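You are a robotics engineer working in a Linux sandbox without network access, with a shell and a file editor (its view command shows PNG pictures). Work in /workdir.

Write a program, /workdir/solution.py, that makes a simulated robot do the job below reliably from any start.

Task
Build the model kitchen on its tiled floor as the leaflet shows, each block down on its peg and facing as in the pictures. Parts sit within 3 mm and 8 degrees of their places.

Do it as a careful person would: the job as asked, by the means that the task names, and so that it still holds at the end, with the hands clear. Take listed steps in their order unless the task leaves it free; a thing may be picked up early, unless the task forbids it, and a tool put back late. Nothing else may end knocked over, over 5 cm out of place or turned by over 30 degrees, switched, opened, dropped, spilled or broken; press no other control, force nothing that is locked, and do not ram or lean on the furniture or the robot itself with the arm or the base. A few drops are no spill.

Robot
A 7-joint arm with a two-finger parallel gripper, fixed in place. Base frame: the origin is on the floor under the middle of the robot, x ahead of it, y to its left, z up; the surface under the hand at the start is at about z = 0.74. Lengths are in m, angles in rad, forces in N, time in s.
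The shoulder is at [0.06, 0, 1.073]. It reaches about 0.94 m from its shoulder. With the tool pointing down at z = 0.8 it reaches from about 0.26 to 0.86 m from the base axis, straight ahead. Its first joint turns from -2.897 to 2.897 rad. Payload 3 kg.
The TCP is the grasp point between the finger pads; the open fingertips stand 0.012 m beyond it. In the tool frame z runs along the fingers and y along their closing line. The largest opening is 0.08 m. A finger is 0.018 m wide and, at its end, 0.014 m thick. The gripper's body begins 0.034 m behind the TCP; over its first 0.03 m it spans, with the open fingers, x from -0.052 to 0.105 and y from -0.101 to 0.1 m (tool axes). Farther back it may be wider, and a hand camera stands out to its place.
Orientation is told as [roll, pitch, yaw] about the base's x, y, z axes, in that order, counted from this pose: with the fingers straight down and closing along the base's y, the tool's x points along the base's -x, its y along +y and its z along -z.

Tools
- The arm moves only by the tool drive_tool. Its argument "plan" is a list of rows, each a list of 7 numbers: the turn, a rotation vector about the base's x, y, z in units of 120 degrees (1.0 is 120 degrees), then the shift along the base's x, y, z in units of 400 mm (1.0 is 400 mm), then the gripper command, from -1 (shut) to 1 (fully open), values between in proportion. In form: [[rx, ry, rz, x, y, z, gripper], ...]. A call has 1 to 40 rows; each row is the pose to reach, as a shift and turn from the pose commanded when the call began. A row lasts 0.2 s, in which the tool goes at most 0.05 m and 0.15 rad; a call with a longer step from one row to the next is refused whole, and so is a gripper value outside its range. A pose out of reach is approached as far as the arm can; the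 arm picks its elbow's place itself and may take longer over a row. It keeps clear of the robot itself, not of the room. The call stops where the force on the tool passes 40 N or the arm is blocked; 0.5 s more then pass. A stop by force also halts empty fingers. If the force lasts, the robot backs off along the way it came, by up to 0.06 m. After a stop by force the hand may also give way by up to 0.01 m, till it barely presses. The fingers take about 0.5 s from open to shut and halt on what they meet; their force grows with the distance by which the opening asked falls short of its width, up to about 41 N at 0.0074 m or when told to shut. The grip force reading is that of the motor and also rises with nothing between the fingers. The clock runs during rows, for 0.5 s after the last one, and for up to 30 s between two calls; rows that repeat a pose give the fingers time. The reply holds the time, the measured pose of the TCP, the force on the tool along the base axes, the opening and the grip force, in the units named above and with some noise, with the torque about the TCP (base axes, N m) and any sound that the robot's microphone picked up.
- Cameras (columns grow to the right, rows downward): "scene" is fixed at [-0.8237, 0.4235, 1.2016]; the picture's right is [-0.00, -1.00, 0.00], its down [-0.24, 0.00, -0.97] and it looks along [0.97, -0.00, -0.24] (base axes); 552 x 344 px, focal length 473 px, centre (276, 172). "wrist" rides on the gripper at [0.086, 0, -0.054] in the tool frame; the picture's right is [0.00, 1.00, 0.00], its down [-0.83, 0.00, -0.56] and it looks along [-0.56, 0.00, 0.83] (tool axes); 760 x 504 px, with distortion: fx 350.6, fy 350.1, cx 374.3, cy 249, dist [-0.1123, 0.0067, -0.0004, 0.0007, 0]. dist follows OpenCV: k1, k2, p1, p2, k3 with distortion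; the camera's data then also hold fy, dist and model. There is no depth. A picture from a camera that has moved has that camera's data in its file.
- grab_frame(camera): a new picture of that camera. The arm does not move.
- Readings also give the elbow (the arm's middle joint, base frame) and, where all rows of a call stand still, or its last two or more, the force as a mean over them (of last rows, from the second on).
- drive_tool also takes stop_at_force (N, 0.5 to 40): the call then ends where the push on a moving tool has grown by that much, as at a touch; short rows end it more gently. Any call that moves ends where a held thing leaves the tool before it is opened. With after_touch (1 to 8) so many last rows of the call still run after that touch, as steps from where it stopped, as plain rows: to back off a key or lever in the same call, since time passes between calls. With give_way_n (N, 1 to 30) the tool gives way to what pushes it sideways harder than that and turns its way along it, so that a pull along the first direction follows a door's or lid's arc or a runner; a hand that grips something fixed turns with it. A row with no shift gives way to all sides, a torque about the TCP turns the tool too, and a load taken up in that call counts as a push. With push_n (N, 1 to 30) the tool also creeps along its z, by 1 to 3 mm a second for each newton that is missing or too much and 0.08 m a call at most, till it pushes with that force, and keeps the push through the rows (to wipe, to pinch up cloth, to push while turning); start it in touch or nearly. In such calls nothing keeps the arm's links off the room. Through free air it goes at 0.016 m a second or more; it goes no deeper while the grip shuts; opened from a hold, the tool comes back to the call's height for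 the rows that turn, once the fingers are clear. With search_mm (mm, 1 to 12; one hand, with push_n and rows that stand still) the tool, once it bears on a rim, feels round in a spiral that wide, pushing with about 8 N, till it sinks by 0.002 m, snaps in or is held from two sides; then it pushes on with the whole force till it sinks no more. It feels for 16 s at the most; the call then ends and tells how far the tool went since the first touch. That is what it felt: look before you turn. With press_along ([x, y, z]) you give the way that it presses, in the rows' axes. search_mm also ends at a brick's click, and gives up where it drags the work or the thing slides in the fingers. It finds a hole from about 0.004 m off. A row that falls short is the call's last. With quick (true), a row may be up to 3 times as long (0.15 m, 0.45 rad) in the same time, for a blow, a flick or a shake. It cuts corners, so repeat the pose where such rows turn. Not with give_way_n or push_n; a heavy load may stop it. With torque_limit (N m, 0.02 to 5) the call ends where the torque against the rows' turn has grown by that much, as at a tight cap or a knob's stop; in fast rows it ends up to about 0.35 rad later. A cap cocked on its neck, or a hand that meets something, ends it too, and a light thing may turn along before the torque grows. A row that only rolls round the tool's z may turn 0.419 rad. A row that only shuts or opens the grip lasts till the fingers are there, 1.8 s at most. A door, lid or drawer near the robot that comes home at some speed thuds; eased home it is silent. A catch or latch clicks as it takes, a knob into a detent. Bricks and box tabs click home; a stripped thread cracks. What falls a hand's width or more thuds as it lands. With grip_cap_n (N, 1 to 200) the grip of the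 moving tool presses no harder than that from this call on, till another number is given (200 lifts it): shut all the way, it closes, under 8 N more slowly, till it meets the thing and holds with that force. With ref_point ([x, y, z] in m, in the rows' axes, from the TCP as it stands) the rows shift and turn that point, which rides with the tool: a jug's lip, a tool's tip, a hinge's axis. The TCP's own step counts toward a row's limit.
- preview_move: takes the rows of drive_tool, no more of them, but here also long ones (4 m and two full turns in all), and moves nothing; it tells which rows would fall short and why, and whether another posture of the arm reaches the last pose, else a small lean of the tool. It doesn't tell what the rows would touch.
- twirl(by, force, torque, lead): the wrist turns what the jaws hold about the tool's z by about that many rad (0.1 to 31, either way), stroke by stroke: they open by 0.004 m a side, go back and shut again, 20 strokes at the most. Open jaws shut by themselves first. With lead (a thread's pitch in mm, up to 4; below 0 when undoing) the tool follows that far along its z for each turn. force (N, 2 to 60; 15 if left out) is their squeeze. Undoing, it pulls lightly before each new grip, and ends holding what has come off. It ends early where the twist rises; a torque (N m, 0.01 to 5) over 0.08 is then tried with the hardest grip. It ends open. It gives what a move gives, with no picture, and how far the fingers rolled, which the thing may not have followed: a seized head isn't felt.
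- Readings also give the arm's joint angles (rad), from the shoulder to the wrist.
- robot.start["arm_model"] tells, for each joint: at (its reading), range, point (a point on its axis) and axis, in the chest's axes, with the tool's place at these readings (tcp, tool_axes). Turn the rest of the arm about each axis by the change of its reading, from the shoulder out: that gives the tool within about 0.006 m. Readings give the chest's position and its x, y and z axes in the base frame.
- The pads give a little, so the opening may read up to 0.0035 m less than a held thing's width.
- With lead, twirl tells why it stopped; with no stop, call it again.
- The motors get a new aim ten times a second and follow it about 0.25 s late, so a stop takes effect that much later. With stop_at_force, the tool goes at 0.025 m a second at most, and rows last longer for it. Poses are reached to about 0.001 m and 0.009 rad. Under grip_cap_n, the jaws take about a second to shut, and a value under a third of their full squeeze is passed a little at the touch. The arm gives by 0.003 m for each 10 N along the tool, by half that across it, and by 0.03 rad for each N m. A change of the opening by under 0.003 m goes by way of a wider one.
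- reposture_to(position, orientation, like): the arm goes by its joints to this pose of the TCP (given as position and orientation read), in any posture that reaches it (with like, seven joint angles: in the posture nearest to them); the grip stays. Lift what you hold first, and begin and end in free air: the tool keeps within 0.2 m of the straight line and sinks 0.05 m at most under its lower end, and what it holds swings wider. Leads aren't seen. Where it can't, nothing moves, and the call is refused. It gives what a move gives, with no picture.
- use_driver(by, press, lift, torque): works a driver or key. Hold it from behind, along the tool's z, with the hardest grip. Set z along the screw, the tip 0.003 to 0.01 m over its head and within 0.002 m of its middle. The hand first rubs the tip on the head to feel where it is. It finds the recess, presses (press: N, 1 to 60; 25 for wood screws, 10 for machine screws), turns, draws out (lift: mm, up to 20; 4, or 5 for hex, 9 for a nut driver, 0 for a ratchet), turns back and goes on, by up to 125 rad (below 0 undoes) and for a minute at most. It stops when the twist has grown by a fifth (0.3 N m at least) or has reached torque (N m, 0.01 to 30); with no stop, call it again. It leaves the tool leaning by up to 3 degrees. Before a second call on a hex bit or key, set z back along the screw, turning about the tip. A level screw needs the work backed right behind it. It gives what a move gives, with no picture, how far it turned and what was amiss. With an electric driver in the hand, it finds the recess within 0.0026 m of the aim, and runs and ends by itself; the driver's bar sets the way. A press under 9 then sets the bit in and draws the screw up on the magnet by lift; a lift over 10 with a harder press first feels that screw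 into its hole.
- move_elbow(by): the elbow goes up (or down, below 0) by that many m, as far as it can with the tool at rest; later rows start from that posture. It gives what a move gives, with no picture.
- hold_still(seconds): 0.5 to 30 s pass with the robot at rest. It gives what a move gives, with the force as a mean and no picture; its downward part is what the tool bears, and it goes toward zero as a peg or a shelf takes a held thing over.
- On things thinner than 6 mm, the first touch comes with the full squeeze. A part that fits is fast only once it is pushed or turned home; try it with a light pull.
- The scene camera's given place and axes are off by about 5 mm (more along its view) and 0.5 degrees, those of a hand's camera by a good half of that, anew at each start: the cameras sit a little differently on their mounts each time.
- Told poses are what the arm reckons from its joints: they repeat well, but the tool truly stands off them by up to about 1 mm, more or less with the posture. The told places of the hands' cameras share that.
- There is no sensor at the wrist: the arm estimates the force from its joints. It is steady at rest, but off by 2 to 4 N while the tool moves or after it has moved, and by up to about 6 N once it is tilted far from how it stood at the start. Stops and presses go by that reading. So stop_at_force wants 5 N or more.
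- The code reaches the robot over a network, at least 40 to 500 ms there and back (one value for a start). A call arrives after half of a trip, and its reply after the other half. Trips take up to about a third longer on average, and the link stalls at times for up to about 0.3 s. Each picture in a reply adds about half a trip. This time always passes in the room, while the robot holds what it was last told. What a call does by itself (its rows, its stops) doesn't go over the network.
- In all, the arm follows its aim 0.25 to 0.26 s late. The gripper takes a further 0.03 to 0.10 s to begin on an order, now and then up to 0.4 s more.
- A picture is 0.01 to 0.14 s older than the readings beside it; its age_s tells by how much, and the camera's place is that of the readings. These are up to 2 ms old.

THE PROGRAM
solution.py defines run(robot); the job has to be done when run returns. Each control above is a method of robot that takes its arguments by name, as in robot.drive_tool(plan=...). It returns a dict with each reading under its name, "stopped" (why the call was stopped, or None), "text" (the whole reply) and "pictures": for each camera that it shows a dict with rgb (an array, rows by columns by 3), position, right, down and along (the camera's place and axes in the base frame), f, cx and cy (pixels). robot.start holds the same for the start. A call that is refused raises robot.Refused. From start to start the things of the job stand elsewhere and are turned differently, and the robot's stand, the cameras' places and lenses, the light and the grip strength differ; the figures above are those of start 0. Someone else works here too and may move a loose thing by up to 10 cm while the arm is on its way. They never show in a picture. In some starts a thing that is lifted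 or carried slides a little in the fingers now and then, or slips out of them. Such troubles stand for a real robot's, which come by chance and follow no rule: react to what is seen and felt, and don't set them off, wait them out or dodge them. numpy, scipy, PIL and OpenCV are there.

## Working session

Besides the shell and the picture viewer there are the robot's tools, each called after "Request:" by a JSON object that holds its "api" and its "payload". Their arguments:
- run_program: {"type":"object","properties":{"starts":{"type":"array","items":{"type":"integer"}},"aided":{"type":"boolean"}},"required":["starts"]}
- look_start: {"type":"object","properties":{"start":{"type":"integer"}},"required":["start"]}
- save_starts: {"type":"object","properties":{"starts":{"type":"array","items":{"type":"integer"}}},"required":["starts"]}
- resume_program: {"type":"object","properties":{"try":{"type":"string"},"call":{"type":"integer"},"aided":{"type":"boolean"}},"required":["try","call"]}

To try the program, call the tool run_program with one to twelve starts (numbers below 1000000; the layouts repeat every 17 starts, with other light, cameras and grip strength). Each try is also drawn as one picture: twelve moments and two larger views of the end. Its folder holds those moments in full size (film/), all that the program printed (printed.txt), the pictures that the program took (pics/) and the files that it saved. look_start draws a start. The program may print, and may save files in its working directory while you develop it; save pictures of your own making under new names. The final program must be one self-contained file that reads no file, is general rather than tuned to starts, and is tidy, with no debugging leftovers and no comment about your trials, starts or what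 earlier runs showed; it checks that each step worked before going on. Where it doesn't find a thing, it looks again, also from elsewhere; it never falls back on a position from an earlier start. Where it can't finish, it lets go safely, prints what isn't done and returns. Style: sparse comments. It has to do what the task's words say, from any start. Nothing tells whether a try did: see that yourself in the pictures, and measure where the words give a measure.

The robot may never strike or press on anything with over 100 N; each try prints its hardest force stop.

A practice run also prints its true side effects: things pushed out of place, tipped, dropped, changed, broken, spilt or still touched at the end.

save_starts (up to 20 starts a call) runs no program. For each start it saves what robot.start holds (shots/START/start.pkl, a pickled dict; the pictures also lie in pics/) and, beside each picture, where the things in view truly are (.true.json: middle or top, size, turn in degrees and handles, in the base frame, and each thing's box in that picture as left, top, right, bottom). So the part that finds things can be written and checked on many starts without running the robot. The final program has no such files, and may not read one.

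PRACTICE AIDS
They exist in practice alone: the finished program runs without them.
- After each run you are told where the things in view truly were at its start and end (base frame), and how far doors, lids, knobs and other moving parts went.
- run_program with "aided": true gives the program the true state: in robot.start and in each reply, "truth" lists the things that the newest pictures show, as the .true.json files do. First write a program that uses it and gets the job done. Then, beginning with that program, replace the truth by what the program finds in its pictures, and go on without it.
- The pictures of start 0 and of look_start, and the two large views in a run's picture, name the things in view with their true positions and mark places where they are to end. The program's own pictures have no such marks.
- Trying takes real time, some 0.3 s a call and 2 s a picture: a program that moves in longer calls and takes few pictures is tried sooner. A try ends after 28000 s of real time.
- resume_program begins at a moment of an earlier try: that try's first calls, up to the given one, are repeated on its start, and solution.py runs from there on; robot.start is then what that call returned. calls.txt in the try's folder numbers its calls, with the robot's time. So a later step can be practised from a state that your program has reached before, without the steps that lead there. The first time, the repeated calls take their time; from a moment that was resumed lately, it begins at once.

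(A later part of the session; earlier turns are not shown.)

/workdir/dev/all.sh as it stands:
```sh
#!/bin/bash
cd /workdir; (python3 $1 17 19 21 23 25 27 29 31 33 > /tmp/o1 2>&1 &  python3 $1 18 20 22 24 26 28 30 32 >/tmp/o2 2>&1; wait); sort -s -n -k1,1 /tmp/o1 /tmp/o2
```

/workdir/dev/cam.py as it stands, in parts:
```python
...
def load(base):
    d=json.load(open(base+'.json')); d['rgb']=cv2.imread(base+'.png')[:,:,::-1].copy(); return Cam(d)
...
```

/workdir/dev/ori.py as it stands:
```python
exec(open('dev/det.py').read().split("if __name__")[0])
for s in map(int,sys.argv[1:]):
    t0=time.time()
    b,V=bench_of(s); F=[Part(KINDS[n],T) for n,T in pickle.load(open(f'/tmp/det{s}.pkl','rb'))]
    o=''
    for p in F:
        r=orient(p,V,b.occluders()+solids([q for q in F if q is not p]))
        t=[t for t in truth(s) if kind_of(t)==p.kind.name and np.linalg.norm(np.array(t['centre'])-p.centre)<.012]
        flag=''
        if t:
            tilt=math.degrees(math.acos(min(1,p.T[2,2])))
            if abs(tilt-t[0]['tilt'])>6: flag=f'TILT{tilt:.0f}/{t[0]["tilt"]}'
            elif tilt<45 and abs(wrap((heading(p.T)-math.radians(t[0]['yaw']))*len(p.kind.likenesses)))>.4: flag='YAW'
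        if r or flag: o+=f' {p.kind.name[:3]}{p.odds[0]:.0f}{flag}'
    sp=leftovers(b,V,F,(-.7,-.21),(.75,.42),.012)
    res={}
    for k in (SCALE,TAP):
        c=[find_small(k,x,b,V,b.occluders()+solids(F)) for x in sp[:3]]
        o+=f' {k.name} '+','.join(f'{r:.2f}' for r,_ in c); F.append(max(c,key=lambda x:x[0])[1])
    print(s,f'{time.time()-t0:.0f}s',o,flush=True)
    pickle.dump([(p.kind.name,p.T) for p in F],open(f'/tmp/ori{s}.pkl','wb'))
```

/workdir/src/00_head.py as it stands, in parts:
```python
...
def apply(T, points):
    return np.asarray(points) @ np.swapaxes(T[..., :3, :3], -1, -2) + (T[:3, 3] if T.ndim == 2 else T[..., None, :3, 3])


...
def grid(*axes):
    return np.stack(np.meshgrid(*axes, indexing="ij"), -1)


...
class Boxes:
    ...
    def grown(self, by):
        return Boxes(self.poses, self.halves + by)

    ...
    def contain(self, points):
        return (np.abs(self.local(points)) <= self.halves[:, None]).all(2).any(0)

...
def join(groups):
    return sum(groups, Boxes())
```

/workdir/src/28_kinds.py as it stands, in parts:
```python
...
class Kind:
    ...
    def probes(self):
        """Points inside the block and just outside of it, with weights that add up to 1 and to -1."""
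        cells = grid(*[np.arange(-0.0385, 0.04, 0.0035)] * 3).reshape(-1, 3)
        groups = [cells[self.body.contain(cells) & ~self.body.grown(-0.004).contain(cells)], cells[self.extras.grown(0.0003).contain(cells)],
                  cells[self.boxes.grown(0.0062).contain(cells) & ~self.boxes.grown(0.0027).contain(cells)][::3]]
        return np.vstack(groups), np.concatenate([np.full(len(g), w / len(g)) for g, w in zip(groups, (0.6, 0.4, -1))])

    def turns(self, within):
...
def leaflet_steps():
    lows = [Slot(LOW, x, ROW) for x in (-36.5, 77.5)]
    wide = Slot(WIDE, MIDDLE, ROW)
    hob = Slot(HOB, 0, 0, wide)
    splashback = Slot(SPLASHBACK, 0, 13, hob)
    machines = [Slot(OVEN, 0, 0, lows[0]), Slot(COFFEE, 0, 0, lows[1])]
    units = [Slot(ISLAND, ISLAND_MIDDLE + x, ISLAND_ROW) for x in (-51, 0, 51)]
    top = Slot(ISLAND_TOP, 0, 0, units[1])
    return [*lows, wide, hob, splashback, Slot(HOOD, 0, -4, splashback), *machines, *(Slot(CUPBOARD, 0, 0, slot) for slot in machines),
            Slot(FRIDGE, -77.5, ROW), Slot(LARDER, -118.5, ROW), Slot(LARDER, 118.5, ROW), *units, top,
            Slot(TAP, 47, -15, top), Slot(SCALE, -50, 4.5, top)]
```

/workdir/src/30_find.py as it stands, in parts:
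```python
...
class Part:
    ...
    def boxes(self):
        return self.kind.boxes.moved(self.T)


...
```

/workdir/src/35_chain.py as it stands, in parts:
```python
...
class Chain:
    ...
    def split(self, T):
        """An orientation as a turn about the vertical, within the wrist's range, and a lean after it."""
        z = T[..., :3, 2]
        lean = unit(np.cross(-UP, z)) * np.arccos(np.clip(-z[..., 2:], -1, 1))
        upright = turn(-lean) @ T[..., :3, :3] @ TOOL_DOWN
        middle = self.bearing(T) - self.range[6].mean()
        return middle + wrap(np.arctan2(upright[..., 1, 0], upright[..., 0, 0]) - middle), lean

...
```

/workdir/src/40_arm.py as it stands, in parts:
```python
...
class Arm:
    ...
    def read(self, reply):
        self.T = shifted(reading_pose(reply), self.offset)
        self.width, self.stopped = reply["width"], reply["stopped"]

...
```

```bash
cd /workdir; python3 - <<'E'
import re
p='src/28_kinds.py'; s=open(p).read()
old=s[s.index("        cells = grid(*[np.arange(-0.0385"):s.index("        return np.vstack(groups)")]
new='''        cells = grid(*[np.arange(-0.0385, 0.04, 0.0035)] * 3).reshape(-1, 3)
        extras = apply(self.extras.poses, grid(*[(-0.6, 0, 0.6)] * 3).reshape(-1, 3) * self.extras.halves[:, None]).reshape(-1, 3)
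        groups = [cells[self.body.contain(cells) & ~self.body.grown(-0.004).contain(cells)], extras[::2],
                  cells[self.boxes.grown(0.0062).contain(cells) & ~self.boxes.grown(0.0027).contain(cells)][::3]]
'''
s=s.replace(old,new)
s=s.replace("return [*lows, wide, hob,","return [wide, *lows, hob,")
open(p,'w').write(s)
E
time dev/all.sh dev/ori.py; cat /tmp/p.py
```

```text
17 13s  cup5YAW low7 isl3 cup3 low2 isl2 scale 0.72,1.10,0.78 tap 1.25,0.59,0.89
18 14s  cup5 cup4 low5 isl1 isl2 scale 0.76,1.39,0.76 tap 1.29,0.49,0.96
19 10s  cup2 low5YAW low0 scale 0.81,1.44,0.89 tap 1.21,0.32,0.96
20 12s  cof1 cup2YAW cup1 ove0YAW low3YAW hob90TILT13/0 scale 0.72,1.14,0.65 tap 1.17,0.88,0.96
21 13s  cup0YAW cup4 spl2 low1 scale 0.67,1.17,0.55 tap 1.14,0.58,0.62
22 10s  cup8 cup0 low3 low5 isl2 scale 0.74,1.29,0.57 tap 1.18,0.57,0.55
23 13s  lar0 isl6 cup1YAW low3YAW cup4 scale 0.70,1.39,0.72 tap 1.25,0.54,0.86
24 10s  lar5 fri5 cup4 low3 cup8 isl8 low1YAW scale 1.49,0.67,0.76 tap 0.48,1.33,0.90
25 13s  low2 cup7 cup5 ove2 isl1 isl6 isl8 scale 0.70,1.35,0.75 tap 1.22,0.48,0.99
26 12s  lar7 cup2YAW cup5YAW low2 isl7 spl8 low9 scale 0.81,1.40,0.79 tap 1.18,0.51,0.89
27 13s  low3 cup12TILT87/0 isl8 low1 cup1 scale 0.70,1.46,0.80 tap 1.09,0.42,0.96
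28 13s  cof0 cup8TILT89/0 low7 isl6 low4 scale 0.68,1.13,0.79 tap 1.22,0.77,0.91
29 11s  lar0YAW wid8 cup0YAW low3 low3 hoo14TILT13/0 scale 0.77,1.45,0.85 tap 1.24,0.40,0.98
30 13s  cup2 low7 isl5 cup4YAW low5 isl8 scale 0.65,1.39,1.40 tap 1.10,0.38,0.43
31 12s  fri1 lar0YAW cup5 low0YAW low0 scale 0.71,1.40,1.38 tap 1.30,0.36,0.35
32 12s  cup1TILT87/0 low5 cup3 isl4 scale 0.65,1.46,0.74 tap 1.14,0.42,0.89
33 12s  cof6 hoo1 cup2 cup6 low5 low1 isl7 scale 0.67,1.44,1.06 tap 1.21,0.49,0.89
exec(open('dev/det.py').read().split("if __name__")[0])
ims=[]
for s in range(17,34):
    V=survey(s)['views']; F=[Part(KINDS[n],T) for n,T in pickle.load(open(f'/tmp/ori{s}.pkl','rb'))]
    for p,n in ((F[-2],1),(F[-1],3)):
        for v in nearest_views(V,p.centre,n): ims.append(zoom(v,p.centre,.035,160,None)); 
        for k,v in enumerate(nearest_views(V,p.centre,n)):
            c=v.project(p.centre); sc=160/(2*.035*350/np.linalg.norm(p.centre-v.eye))
            for q in (c-v.project(apply(p.T,p.kind.outline.points[p.kind.outline.visible(v,p.T)[0]])))*sc+80: cv2.circle(ims[k-n],(int(q[0]+.5),int(q[1]+.5)),0,(255,0,0),-1)
save(sheet(ims,12))
real	1m50.792s
user	3m17.358s
sys	0m4.481s
```

```bash
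cd /workdir; python3 /tmp/p.py
```

```text
(no output)
```

View /workdir/pics/a.png

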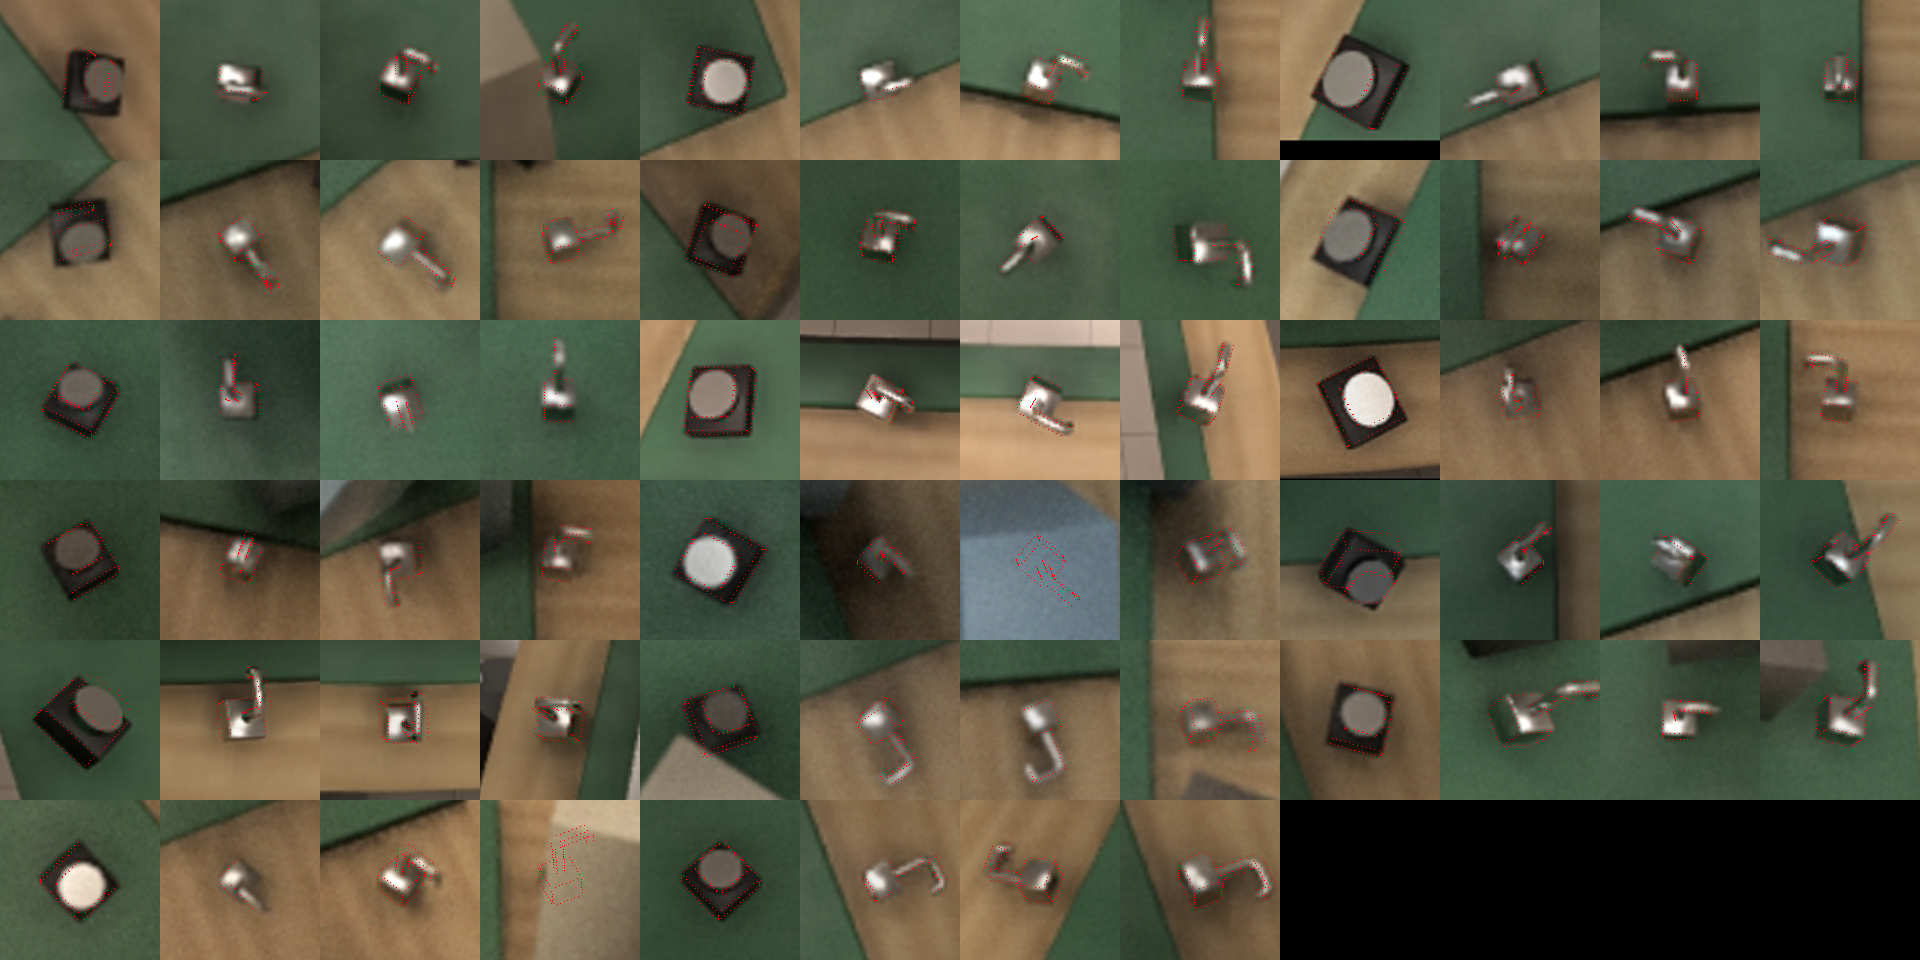

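```bash
cd /workdir; cat dev/e6.py | cut -c1-220; ls runs/008_start12; head -c 7000 runs/008_start12/printed.txt; cat dev/fake.py; head -c 900 shots/0/pics/000_scene.true.json
```

```text
import pickle
def run(robot):
    log = []
    try: work(robot, log)
    finally: pickle.dump(log, open('log.pkl', 'wb'))
def work(robot, log):
    A = Arm(robot); TR = robot.start['truth']
    f = TR[0]; PL = pose(turn_z(math.radians(f['yaw'])), (*f['centre'][:2], .765))
    def down(yaw=0., tilt=0., roll=0.): return turn_z(yaw) @ turn([0, tilt, 0]) @ turn([roll, 0, 0]) @ TOOL_DOWN
    def rel(p, *a): return PL @ pose(down(*a), p)
    def snap(tag, cam='wrist'):
        r = robot.grab_frame(camera=cam); log.append((tag, r['pictures'][cam], A.T.copy(), A.width, r['truth'])); return r
    def note(tag): log.append((tag, A.reply['text'], A.stopped, (inverse(PL) @ A.T)[:3, 3]))
    def high(T, z=.96): return pose(T[:3, :3], (*T[:2, 3], max(z, T[2, 3])))
    def goto(T, z=.96): A.follow([high(A.T, z), high(T, z), T])
    def thing(name, k=0):
        t = [t for t in TR if t['name'].startswith(name)][k]
        return pose(turn_z(math.radians(t['yaw'])), (*t['centre'][:2], t['foot_top_z'][0]))
    H = math.pi / 2
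    def calib():
        for p, y in (((.06, 0, .19), 2 * H), ((0, -.06, .19), H), ((-.06, 0, .19), 0)):
            goto(rel(p, y)); snap('cal')
        goto(rel((0, -.02, .24), H, .55)); snap('cal')
    who = (round(f['centre'][0], 3), round(f['centre'][1], 3))
    if who == (.437, .338):
        A.follow([pose(down(a), (.06 + .5 * math.cos(a), .5 * math.sin(a), 1.1)) for a in (.75, 1.2, 1.6, 1.9)])
        for y in (H, 0, H, 2 * H, 3 * H):
            A.follow([pose(down(y), (-.17, .4235, 1.11))]); note('m'); snap('hand', 'scene')
        A.follow([pose(down(2 * H), (-.17, .4235, 1.11))]); A.follow([pose(down(2 * H, -1.2), (-.19, .4235, 1.2))]); note('m'); snap('hand', 'scene')
        A.follow([shifted(A.T, (-.1, 0, 0))]); note('m')
    else:
        calib()
        P = thing('wide'); G = pose(down(0), (0, 0, .038))
        goto(shifted(P @ G, (0, 0, .05))); A.follow([P @ G]); A.set_grip(0); note('grip')
        A.follow([shifted(A.T, (0, 0, .05))])
        goto(rel((.0205, .062, .038 + .03), 0)); snap('hover')
        for dx, dy in [(0, 0)] + [(d, 0) for d in (1, -1, 2, -2, 3, -3)] + [(0, d) for d in (1, -1, 2, -2, 3, -3)]:
            T = rel((.0205 + dx * MM, .062 + dy * MM, .038 + .010), 0)
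            A.follow([T]); A.follow([T]); a = inverse(PL) @ A.T
            A.follow([shifted(T, (0, 0, -.014))], .002, stop_at_force=8); b = inverse(PL) @ A.T
            log.append(('ins', dx, dy, a[:3, 3], b[:3, 3], A.force, A.stopped)); A.follow([shifted(A.T, (0, 0, .012))])
        A.follow([rel((.0205, .062, .038 + .03), 0)]); snap('hover')
        A.follow([rel((.0235, .064, .038 + .008), 0)])
        A.read(robot.drive_tool(plan=A.rows(np.array([A.T] * 3), A.T), push_n=10, search_mm=6)); note('search'); snap('seated')
        A.set_grip(.055); note('open'); A.follow([shifted(A.T, (0, 0, .06))]); snap('released')
        P = thing('island', 1); A.set_grip(.026); G = pose(down(-H), (0, 0, .051 + .0123))
        goto(shifted(P @ G, (0, 0, .02)))
        for cap in (8, 15, 25, 200):
            A.follow([shifted(P @ G, (0, 0, -.004))], .003, stop_at_force=5); note('peg touch')
            A.set_grip(0, grip_cap_n=cap); note(f'grip {cap}'); snap('held0'); low = A.T
            A.follow([shifted(A.T, (0, 0, .008))], .004); note('lift'); snap('held1')
            A.follow([shifted(A.T, (.01 * (-1) ** k, 0, 0)) for k in range(6)] + [A.T], .01); A.read(robot.hold_still(seconds=6)); note('hold'); snap('held2')
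            A.follow([shifted(low, (0, 0, -.002))], .003, stop_at_force=5); note('down'); A.set_grip(.026); A.follow([shifted(P @ G, (0, 0, .01))])
        A.set_grip(.08)
        for name, p in (('scale', (.185, -.0475, -.015)), ('top', (-.04, .159, -.015)), ('top', (.04, .159, -.015))):
            for yaw in (-.7, 0, .8, 1.6, 2.4, 3.2, 3.9) if name != 'top' else (2.4, 1.6, .8):
                tilt = -.3 if name == 'scale' and yaw > 2 else 0
                goto(rel(np.array(p) + turn_z(yaw) @ [.0, 0, .09 if name == 'scale' else .12], yaw), .0 if log[-1][0] == name else .95); snap(name)
calls.txt
film
film.png
log.pkl
pics
printed.txt
solution.py
"""a kinematic stand-in for the robot, to catch plain errors"""
import sys; sys.path.insert(0,'/workdir/dev')
from lib import *
st=pickle.load(open('/workdir/shots/0/start.pkl','rb'))
class R:
    start=st
arm=Arm(R)
A=arm.T; B=pose(turn_z(2.)@TOOL_DOWN,(.2,.6,.85))
obs=Boxes(pose(p=(.3,.45,.85)),(.02,.02,.1))
t=time.time(); p=arm.route(A,B,hand(.08),obs); print(time.time()-t,p[:,:3,3],hand(.08).clearance(p,obs))
print(arm.route(A,B,hand(.08),Boxes()).shape)
{"time_s": 0.0, "things": [{"name": "model floor", "centre": [0.437, 0.338, 0.76], "size": [0.29, 0.19, 0.021], "yaw": -45.0, "tilt": 0, "foot_top_z": [0.75, 0.771], "box": [251, 197, 360, 242]}, {"name": "wide drawer block", "centre": [0.128, 0.647, 0.779], "size": [0.072, 0.04, 0.058], "yaw": 165.0, "tilt": 0, "foot_top_z": [0.75, 0.808], "box": [153, 240, 186, 277]}, {"name": "hob worktop block", "centre": [0.169, 0.429, 0.757], "size": [0.072, 0.04, 0.016], "yaw": -75.0, "tilt": 15, "foot_top_z": [0.74, 0.774], "box": [253, 250, 288, 265]}, {"name": "splashback block", "centre": [0.413, 0.72, 0.76], "size": [0.072, 0.014, 0.04], "yaw": -111.0, "tilt": 0, "foot_top_z":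 [0.74, 0.78], "box": [153, 213, 178, 229]}, {"name": "cooker hood block", "centre": [0.257, 0.742, 0.775], "size": [0.058, 0.022, 0.05], "yaw": -52.0, "tilt": 0, "foot_top_z": [0.75, 0.8], "box": [128, 225, 155, 243]}, 
```

```bash
cd /workdir; python3 - <<'E'
exec(open('dev/lib.py').read())
L=pickle.load(open('runs/008_start12/log.pkl','rb'))
for e in L:
    if e[0]=='ins': print(e[1:3],e[3]*1000,e[4]*1000,e[5],str(e[6])[:90])
    elif isinstance(e[1],str): print(e[0],e[3]*1000,'|'.join(l for l in e[1].split('\n') if not l.startswith(('t:','position','orient','joint','elbow','chest','ft_')))[:330])
E
python3 -c "
import json
for s in (0,6):
  for t in json.load(open(f'/workdir/shots/{s}/pics/000_scene.true.json'))['things']: print(t['name'],t['size'])
  break"
```

```text
grip [-224.86   -69.155   23.   ] contact_force: [0.5, -0.8, 1.0]|mean force: [0.44, -0.88, 1.04]|width: 0.0398|grip_force: 35.2
(0, 0) [20.5768 61.8718 47.9   ] [20.6475 63.0739 38.3   ] [-0.7  0.2  1.3] stopped in row 7: the force on the tool changed by as much as was asked; the commanded pos
(1, 0) [21.8496 61.7304 47.3   ] [21.5668 63.0032 38.2   ] [-1.3  2.  -0.1] stopped in row 7: the force on the tool changed by as much as was asked; the commanded pos
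(-1, 0) [19.5161 61.6597 48.    ] [20.0818 62.7911 42.7   ] [2.8 1.1 0.1] stopped in row 6: the force on the tool changed by as much as was asked; the commanded pos
(2, 0) [22.6274 62.084  47.8   ] [23.2638 62.0133 44.3   ] [-0.2  0.8  1.2] stopped in row 4: the force on the tool changed by as much as was asked; the commanded pos
(-2, 0) [18.6676 62.3668 48.1   ] [19.2333 62.2254 43.8   ] [ 0.3 -0.7 -0.4] stopped in row 5: the force on the tool changed by as much as was asked; the commanded pos
(3, 0) [24.2538 61.589  48.1   ] [24.2538 62.579  44.1   ] [-0.5  0.6  0.9] stopped in row 4: the force on the tool changed by as much as was asked; the commanded pos
(-3, 0) [17.5362 62.3668 48.3   ] [17.5362 62.3668 44.2   ] [ 0.2 -0.8  1.8] stopped in row 4: the force on the tool changed by as much as was asked; the commanded pos
(0, 1) [19.6576 62.6497 48.1   ] [21.0011 63.1446 38.1   ] [-0.9  0.5  2.4] stopped in row 7: the force on the tool changed by as much as was asked; the commanded pos
(0, -1) [20.2233 60.8112 47.7   ] [20.294  60.8819 44.3   ] [-0.4  0.4  0.9] stopped in row 4: the force on the tool changed by as much as was asked; the commanded pos
(0, 2) [20.6475 64.3467 47.5   ] [20.3647 63.6396 42.8   ] [-0.2  1.3 -1.1] stopped in row 4: the force on the tool changed by as much as was asked; the commanded pos
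(0, -2) [20.7182 59.7505 48.4   ] [21.0011 59.8919 44.2   ] [-1.1  0.4  1.8] stopped in row 5: the force on the tool changed by as much as was asked; the commanded pos
(0, 3) [20.2233 64.6296 48.8   ] [20.8597 63.8517 42.3   ] [-0.2 -0.7 -0.4] stopped in row 6: the force on the tool changed by as much as was asked; the commanded pos
(0, -3) [20.3647 59.5384 47.5   ] [20.0818 59.5384 44.6   ] [-0.2  0.   1.4] stopped in row 5: the force on the tool changed by as much as was asked; the commanded pos
search [21.4253 63.8517 38.1   ] contact_force: [1.1, 0.0, 1.2]|mean force: [-0.11, -0.17, 6.67]|width: 0.0398|grip_force: 35.0|the tool went since the first touch: [-0.0027, 0.0013, -0.006]|stopped in row 3: it sank and bears again, or is held from two sides; the commanded pose is now the measured one
open [21.4253 63.8517 38.    ] contact_force: [0.9, -0.1, 1.1]|mean force: [0.95, -0.07, 1.13]|width: 0.0547|grip_force: 0.0
peg touch [206.4752  24.8902  49.8   ] contact_force: [-0.8, 0.3, 0.9]|width: 0.0258|grip_force: 0.1|stopped in row 9: the force on the tool changed by as much as was asked; the commanded pose now lies on the row's line, as far along as the tool got
grip 8 [206.758   24.4659  49.9   ] contact_force: [0.3, 0.6, 0.5]|mean force: [-0.08, 0.38, 0.42]|width: 0.0136|grip_force: 8.9
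lift [206.6166  24.1831  57.4   ] contact_force: [-1.3, 0.9, -1.4]|width: 0.0136|grip_force: 9.1
hold [206.6166  25.173   57.7   ] contact_force: [-0.4, -0.6, -0.6]|mean force: [-0.47, -0.46, -0.7]|width: 0.0136|grip_force: 9.4
down [207.253   24.3952  49.8   ] contact_force: [-0.6, 0.7, 2.1]|width: 0.0136|grip_force: 9.1|stopped in row 4: the force on the tool changed by as much as was asked; the commanded pose now lies on the row's line, as far along as the tool got
peg touch [207.1116  24.8194  49.7   ] contact_force: [-0.1, 0.4, 1.3]|width: 0.0255|grip_force: 0.0|stopped in row 5: the force on the tool changed by as much as was asked; the commanded pose now lies on the row's line, as far along as the tool got
grip 15 [207.0409  24.8902  50.1   ] contact_force: [-0.8, 0.4, 2.9]|mean force: [-0.44, 0.55, 1.93]|width: 0.0136|grip_force: 12.2
lift [206.6166  24.7487  57.4   ] contact_force: [-0.1, 1.1, -1.8]|width: 0.0136|grip_force: 12.3
hold [206.4752  24.7487  57.2   ] contact_force: [-0.4, 0.4, -0.1]|mean force: [-0.34, 0.43, -0.21]|width: 0.0136|grip_force: 12.1
down [207.4651  25.3144  50.    ] contact_force: [-0.8, -0.1, 1.5]|width: 0.0136|grip_force: 12.6|stopped in row 4: the force on the tool changed by as much as was asked; the commanded pose now lies on the row's line, as far along as the tool got
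peg touch [207.4651  24.8902  49.7   ] contact_force: [0.2, 0.3, 2.2]|width: 0.0255|grip_force: 0.1|stopped in row 5: the force on the tool changed by as much as was asked; the commanded pose now lies on the row's line, as far along as the tool got
grip 25 [207.1823  24.4659  49.7   ] contact_force: [0.2, -0.6, 1.8]|mean force: [0.29, -0.49, 1.98]|width: 0.0133|grip_force: 22.2
lift [207.1116  24.5366  57.6   ] contact_force: [-0.1, -0.5, -2.3]|width: 0.0133|grip_force: 22.6
hold [207.0409  24.3245  57.7   ] contact_force: [-0.8, -0.5, -1.0]|mean force: [-1.02, -0.53, -0.9]|width: 0.0133|grip_force: 22.3
down [207.5358  24.9609  49.9   ] contact_force: [-1.3, -0.6, 1.6]|width: 0.0133|grip_force: 23.0|stopped in row 4: the force on the tool changed by as much as was asked; the commanded pose now lies on the row's line, as far along as the tool got
peg touch [207.1116  25.1023  50.    ] contact_force: [-0.7, 0.9, 1.9]|width: 0.0262|grip_force: 0.1|stopped in row 5: the force on the tool changed by as much as was asked; the commanded pose now lies on the row's line, as far along as the tool got
grip 200 [207.1116  25.2437  50.3   ] contact_force: [-0.4, 0.9, 2.0]|mean force: [-0.58, 0.72, 1.95]|width: 0.0133|grip_force: 35.0
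lift [207.3237  25.0316  58.    ] contact_force: [-0.4, 1.0, -1.9]|width: 0.0133|grip_force: 34.6
hold [207.1823  24.7487  57.9   ] contact_force: [-0.5, 1.5, -0.2]|mean force: [-0.42, 1.27, -0.16]|width: 0.0133|grip_force: 34.7
down [208.0308  25.3144  50.2   ] contact_force: [0.0, 1.6, 1.7]|width: 0.0133|grip_force: 35.0|stopped in row 4: the force on the tool changed by as much as was asked; the commanded pose now lies on the row's line, as far along as the tool got
model floor [0.29, 0.19, 0.021]
wide drawer block [0.072, 0.04, 0.058]
hob worktop block [0.072, 0.04, 0.016]
splashback block [0.072, 0.014, 0.04]
cooker hood block [0.058, 0.022, 0.05]
low drawer block [0.04, 0.04, 0.039]
double oven block [0.04, 0.04, 0.076]
top cupboard block [0.04, 0.04, 0.044]
tall larder block [0.04, 0.04, 0.147]
low drawer block [0.04, 0.04, 0.039]
coffee machine block [0.04, 0.04, 0.076]
top cupboard block [0.04, 0.04, 0.044]
tall larder block [0.04, 0.04, 0.147]
tall fridge block [0.04, 0.04, 0.147]
island unit block [0.05, 0.046, 0.057]
island unit block [0.05, 0.046, 0.057]
```

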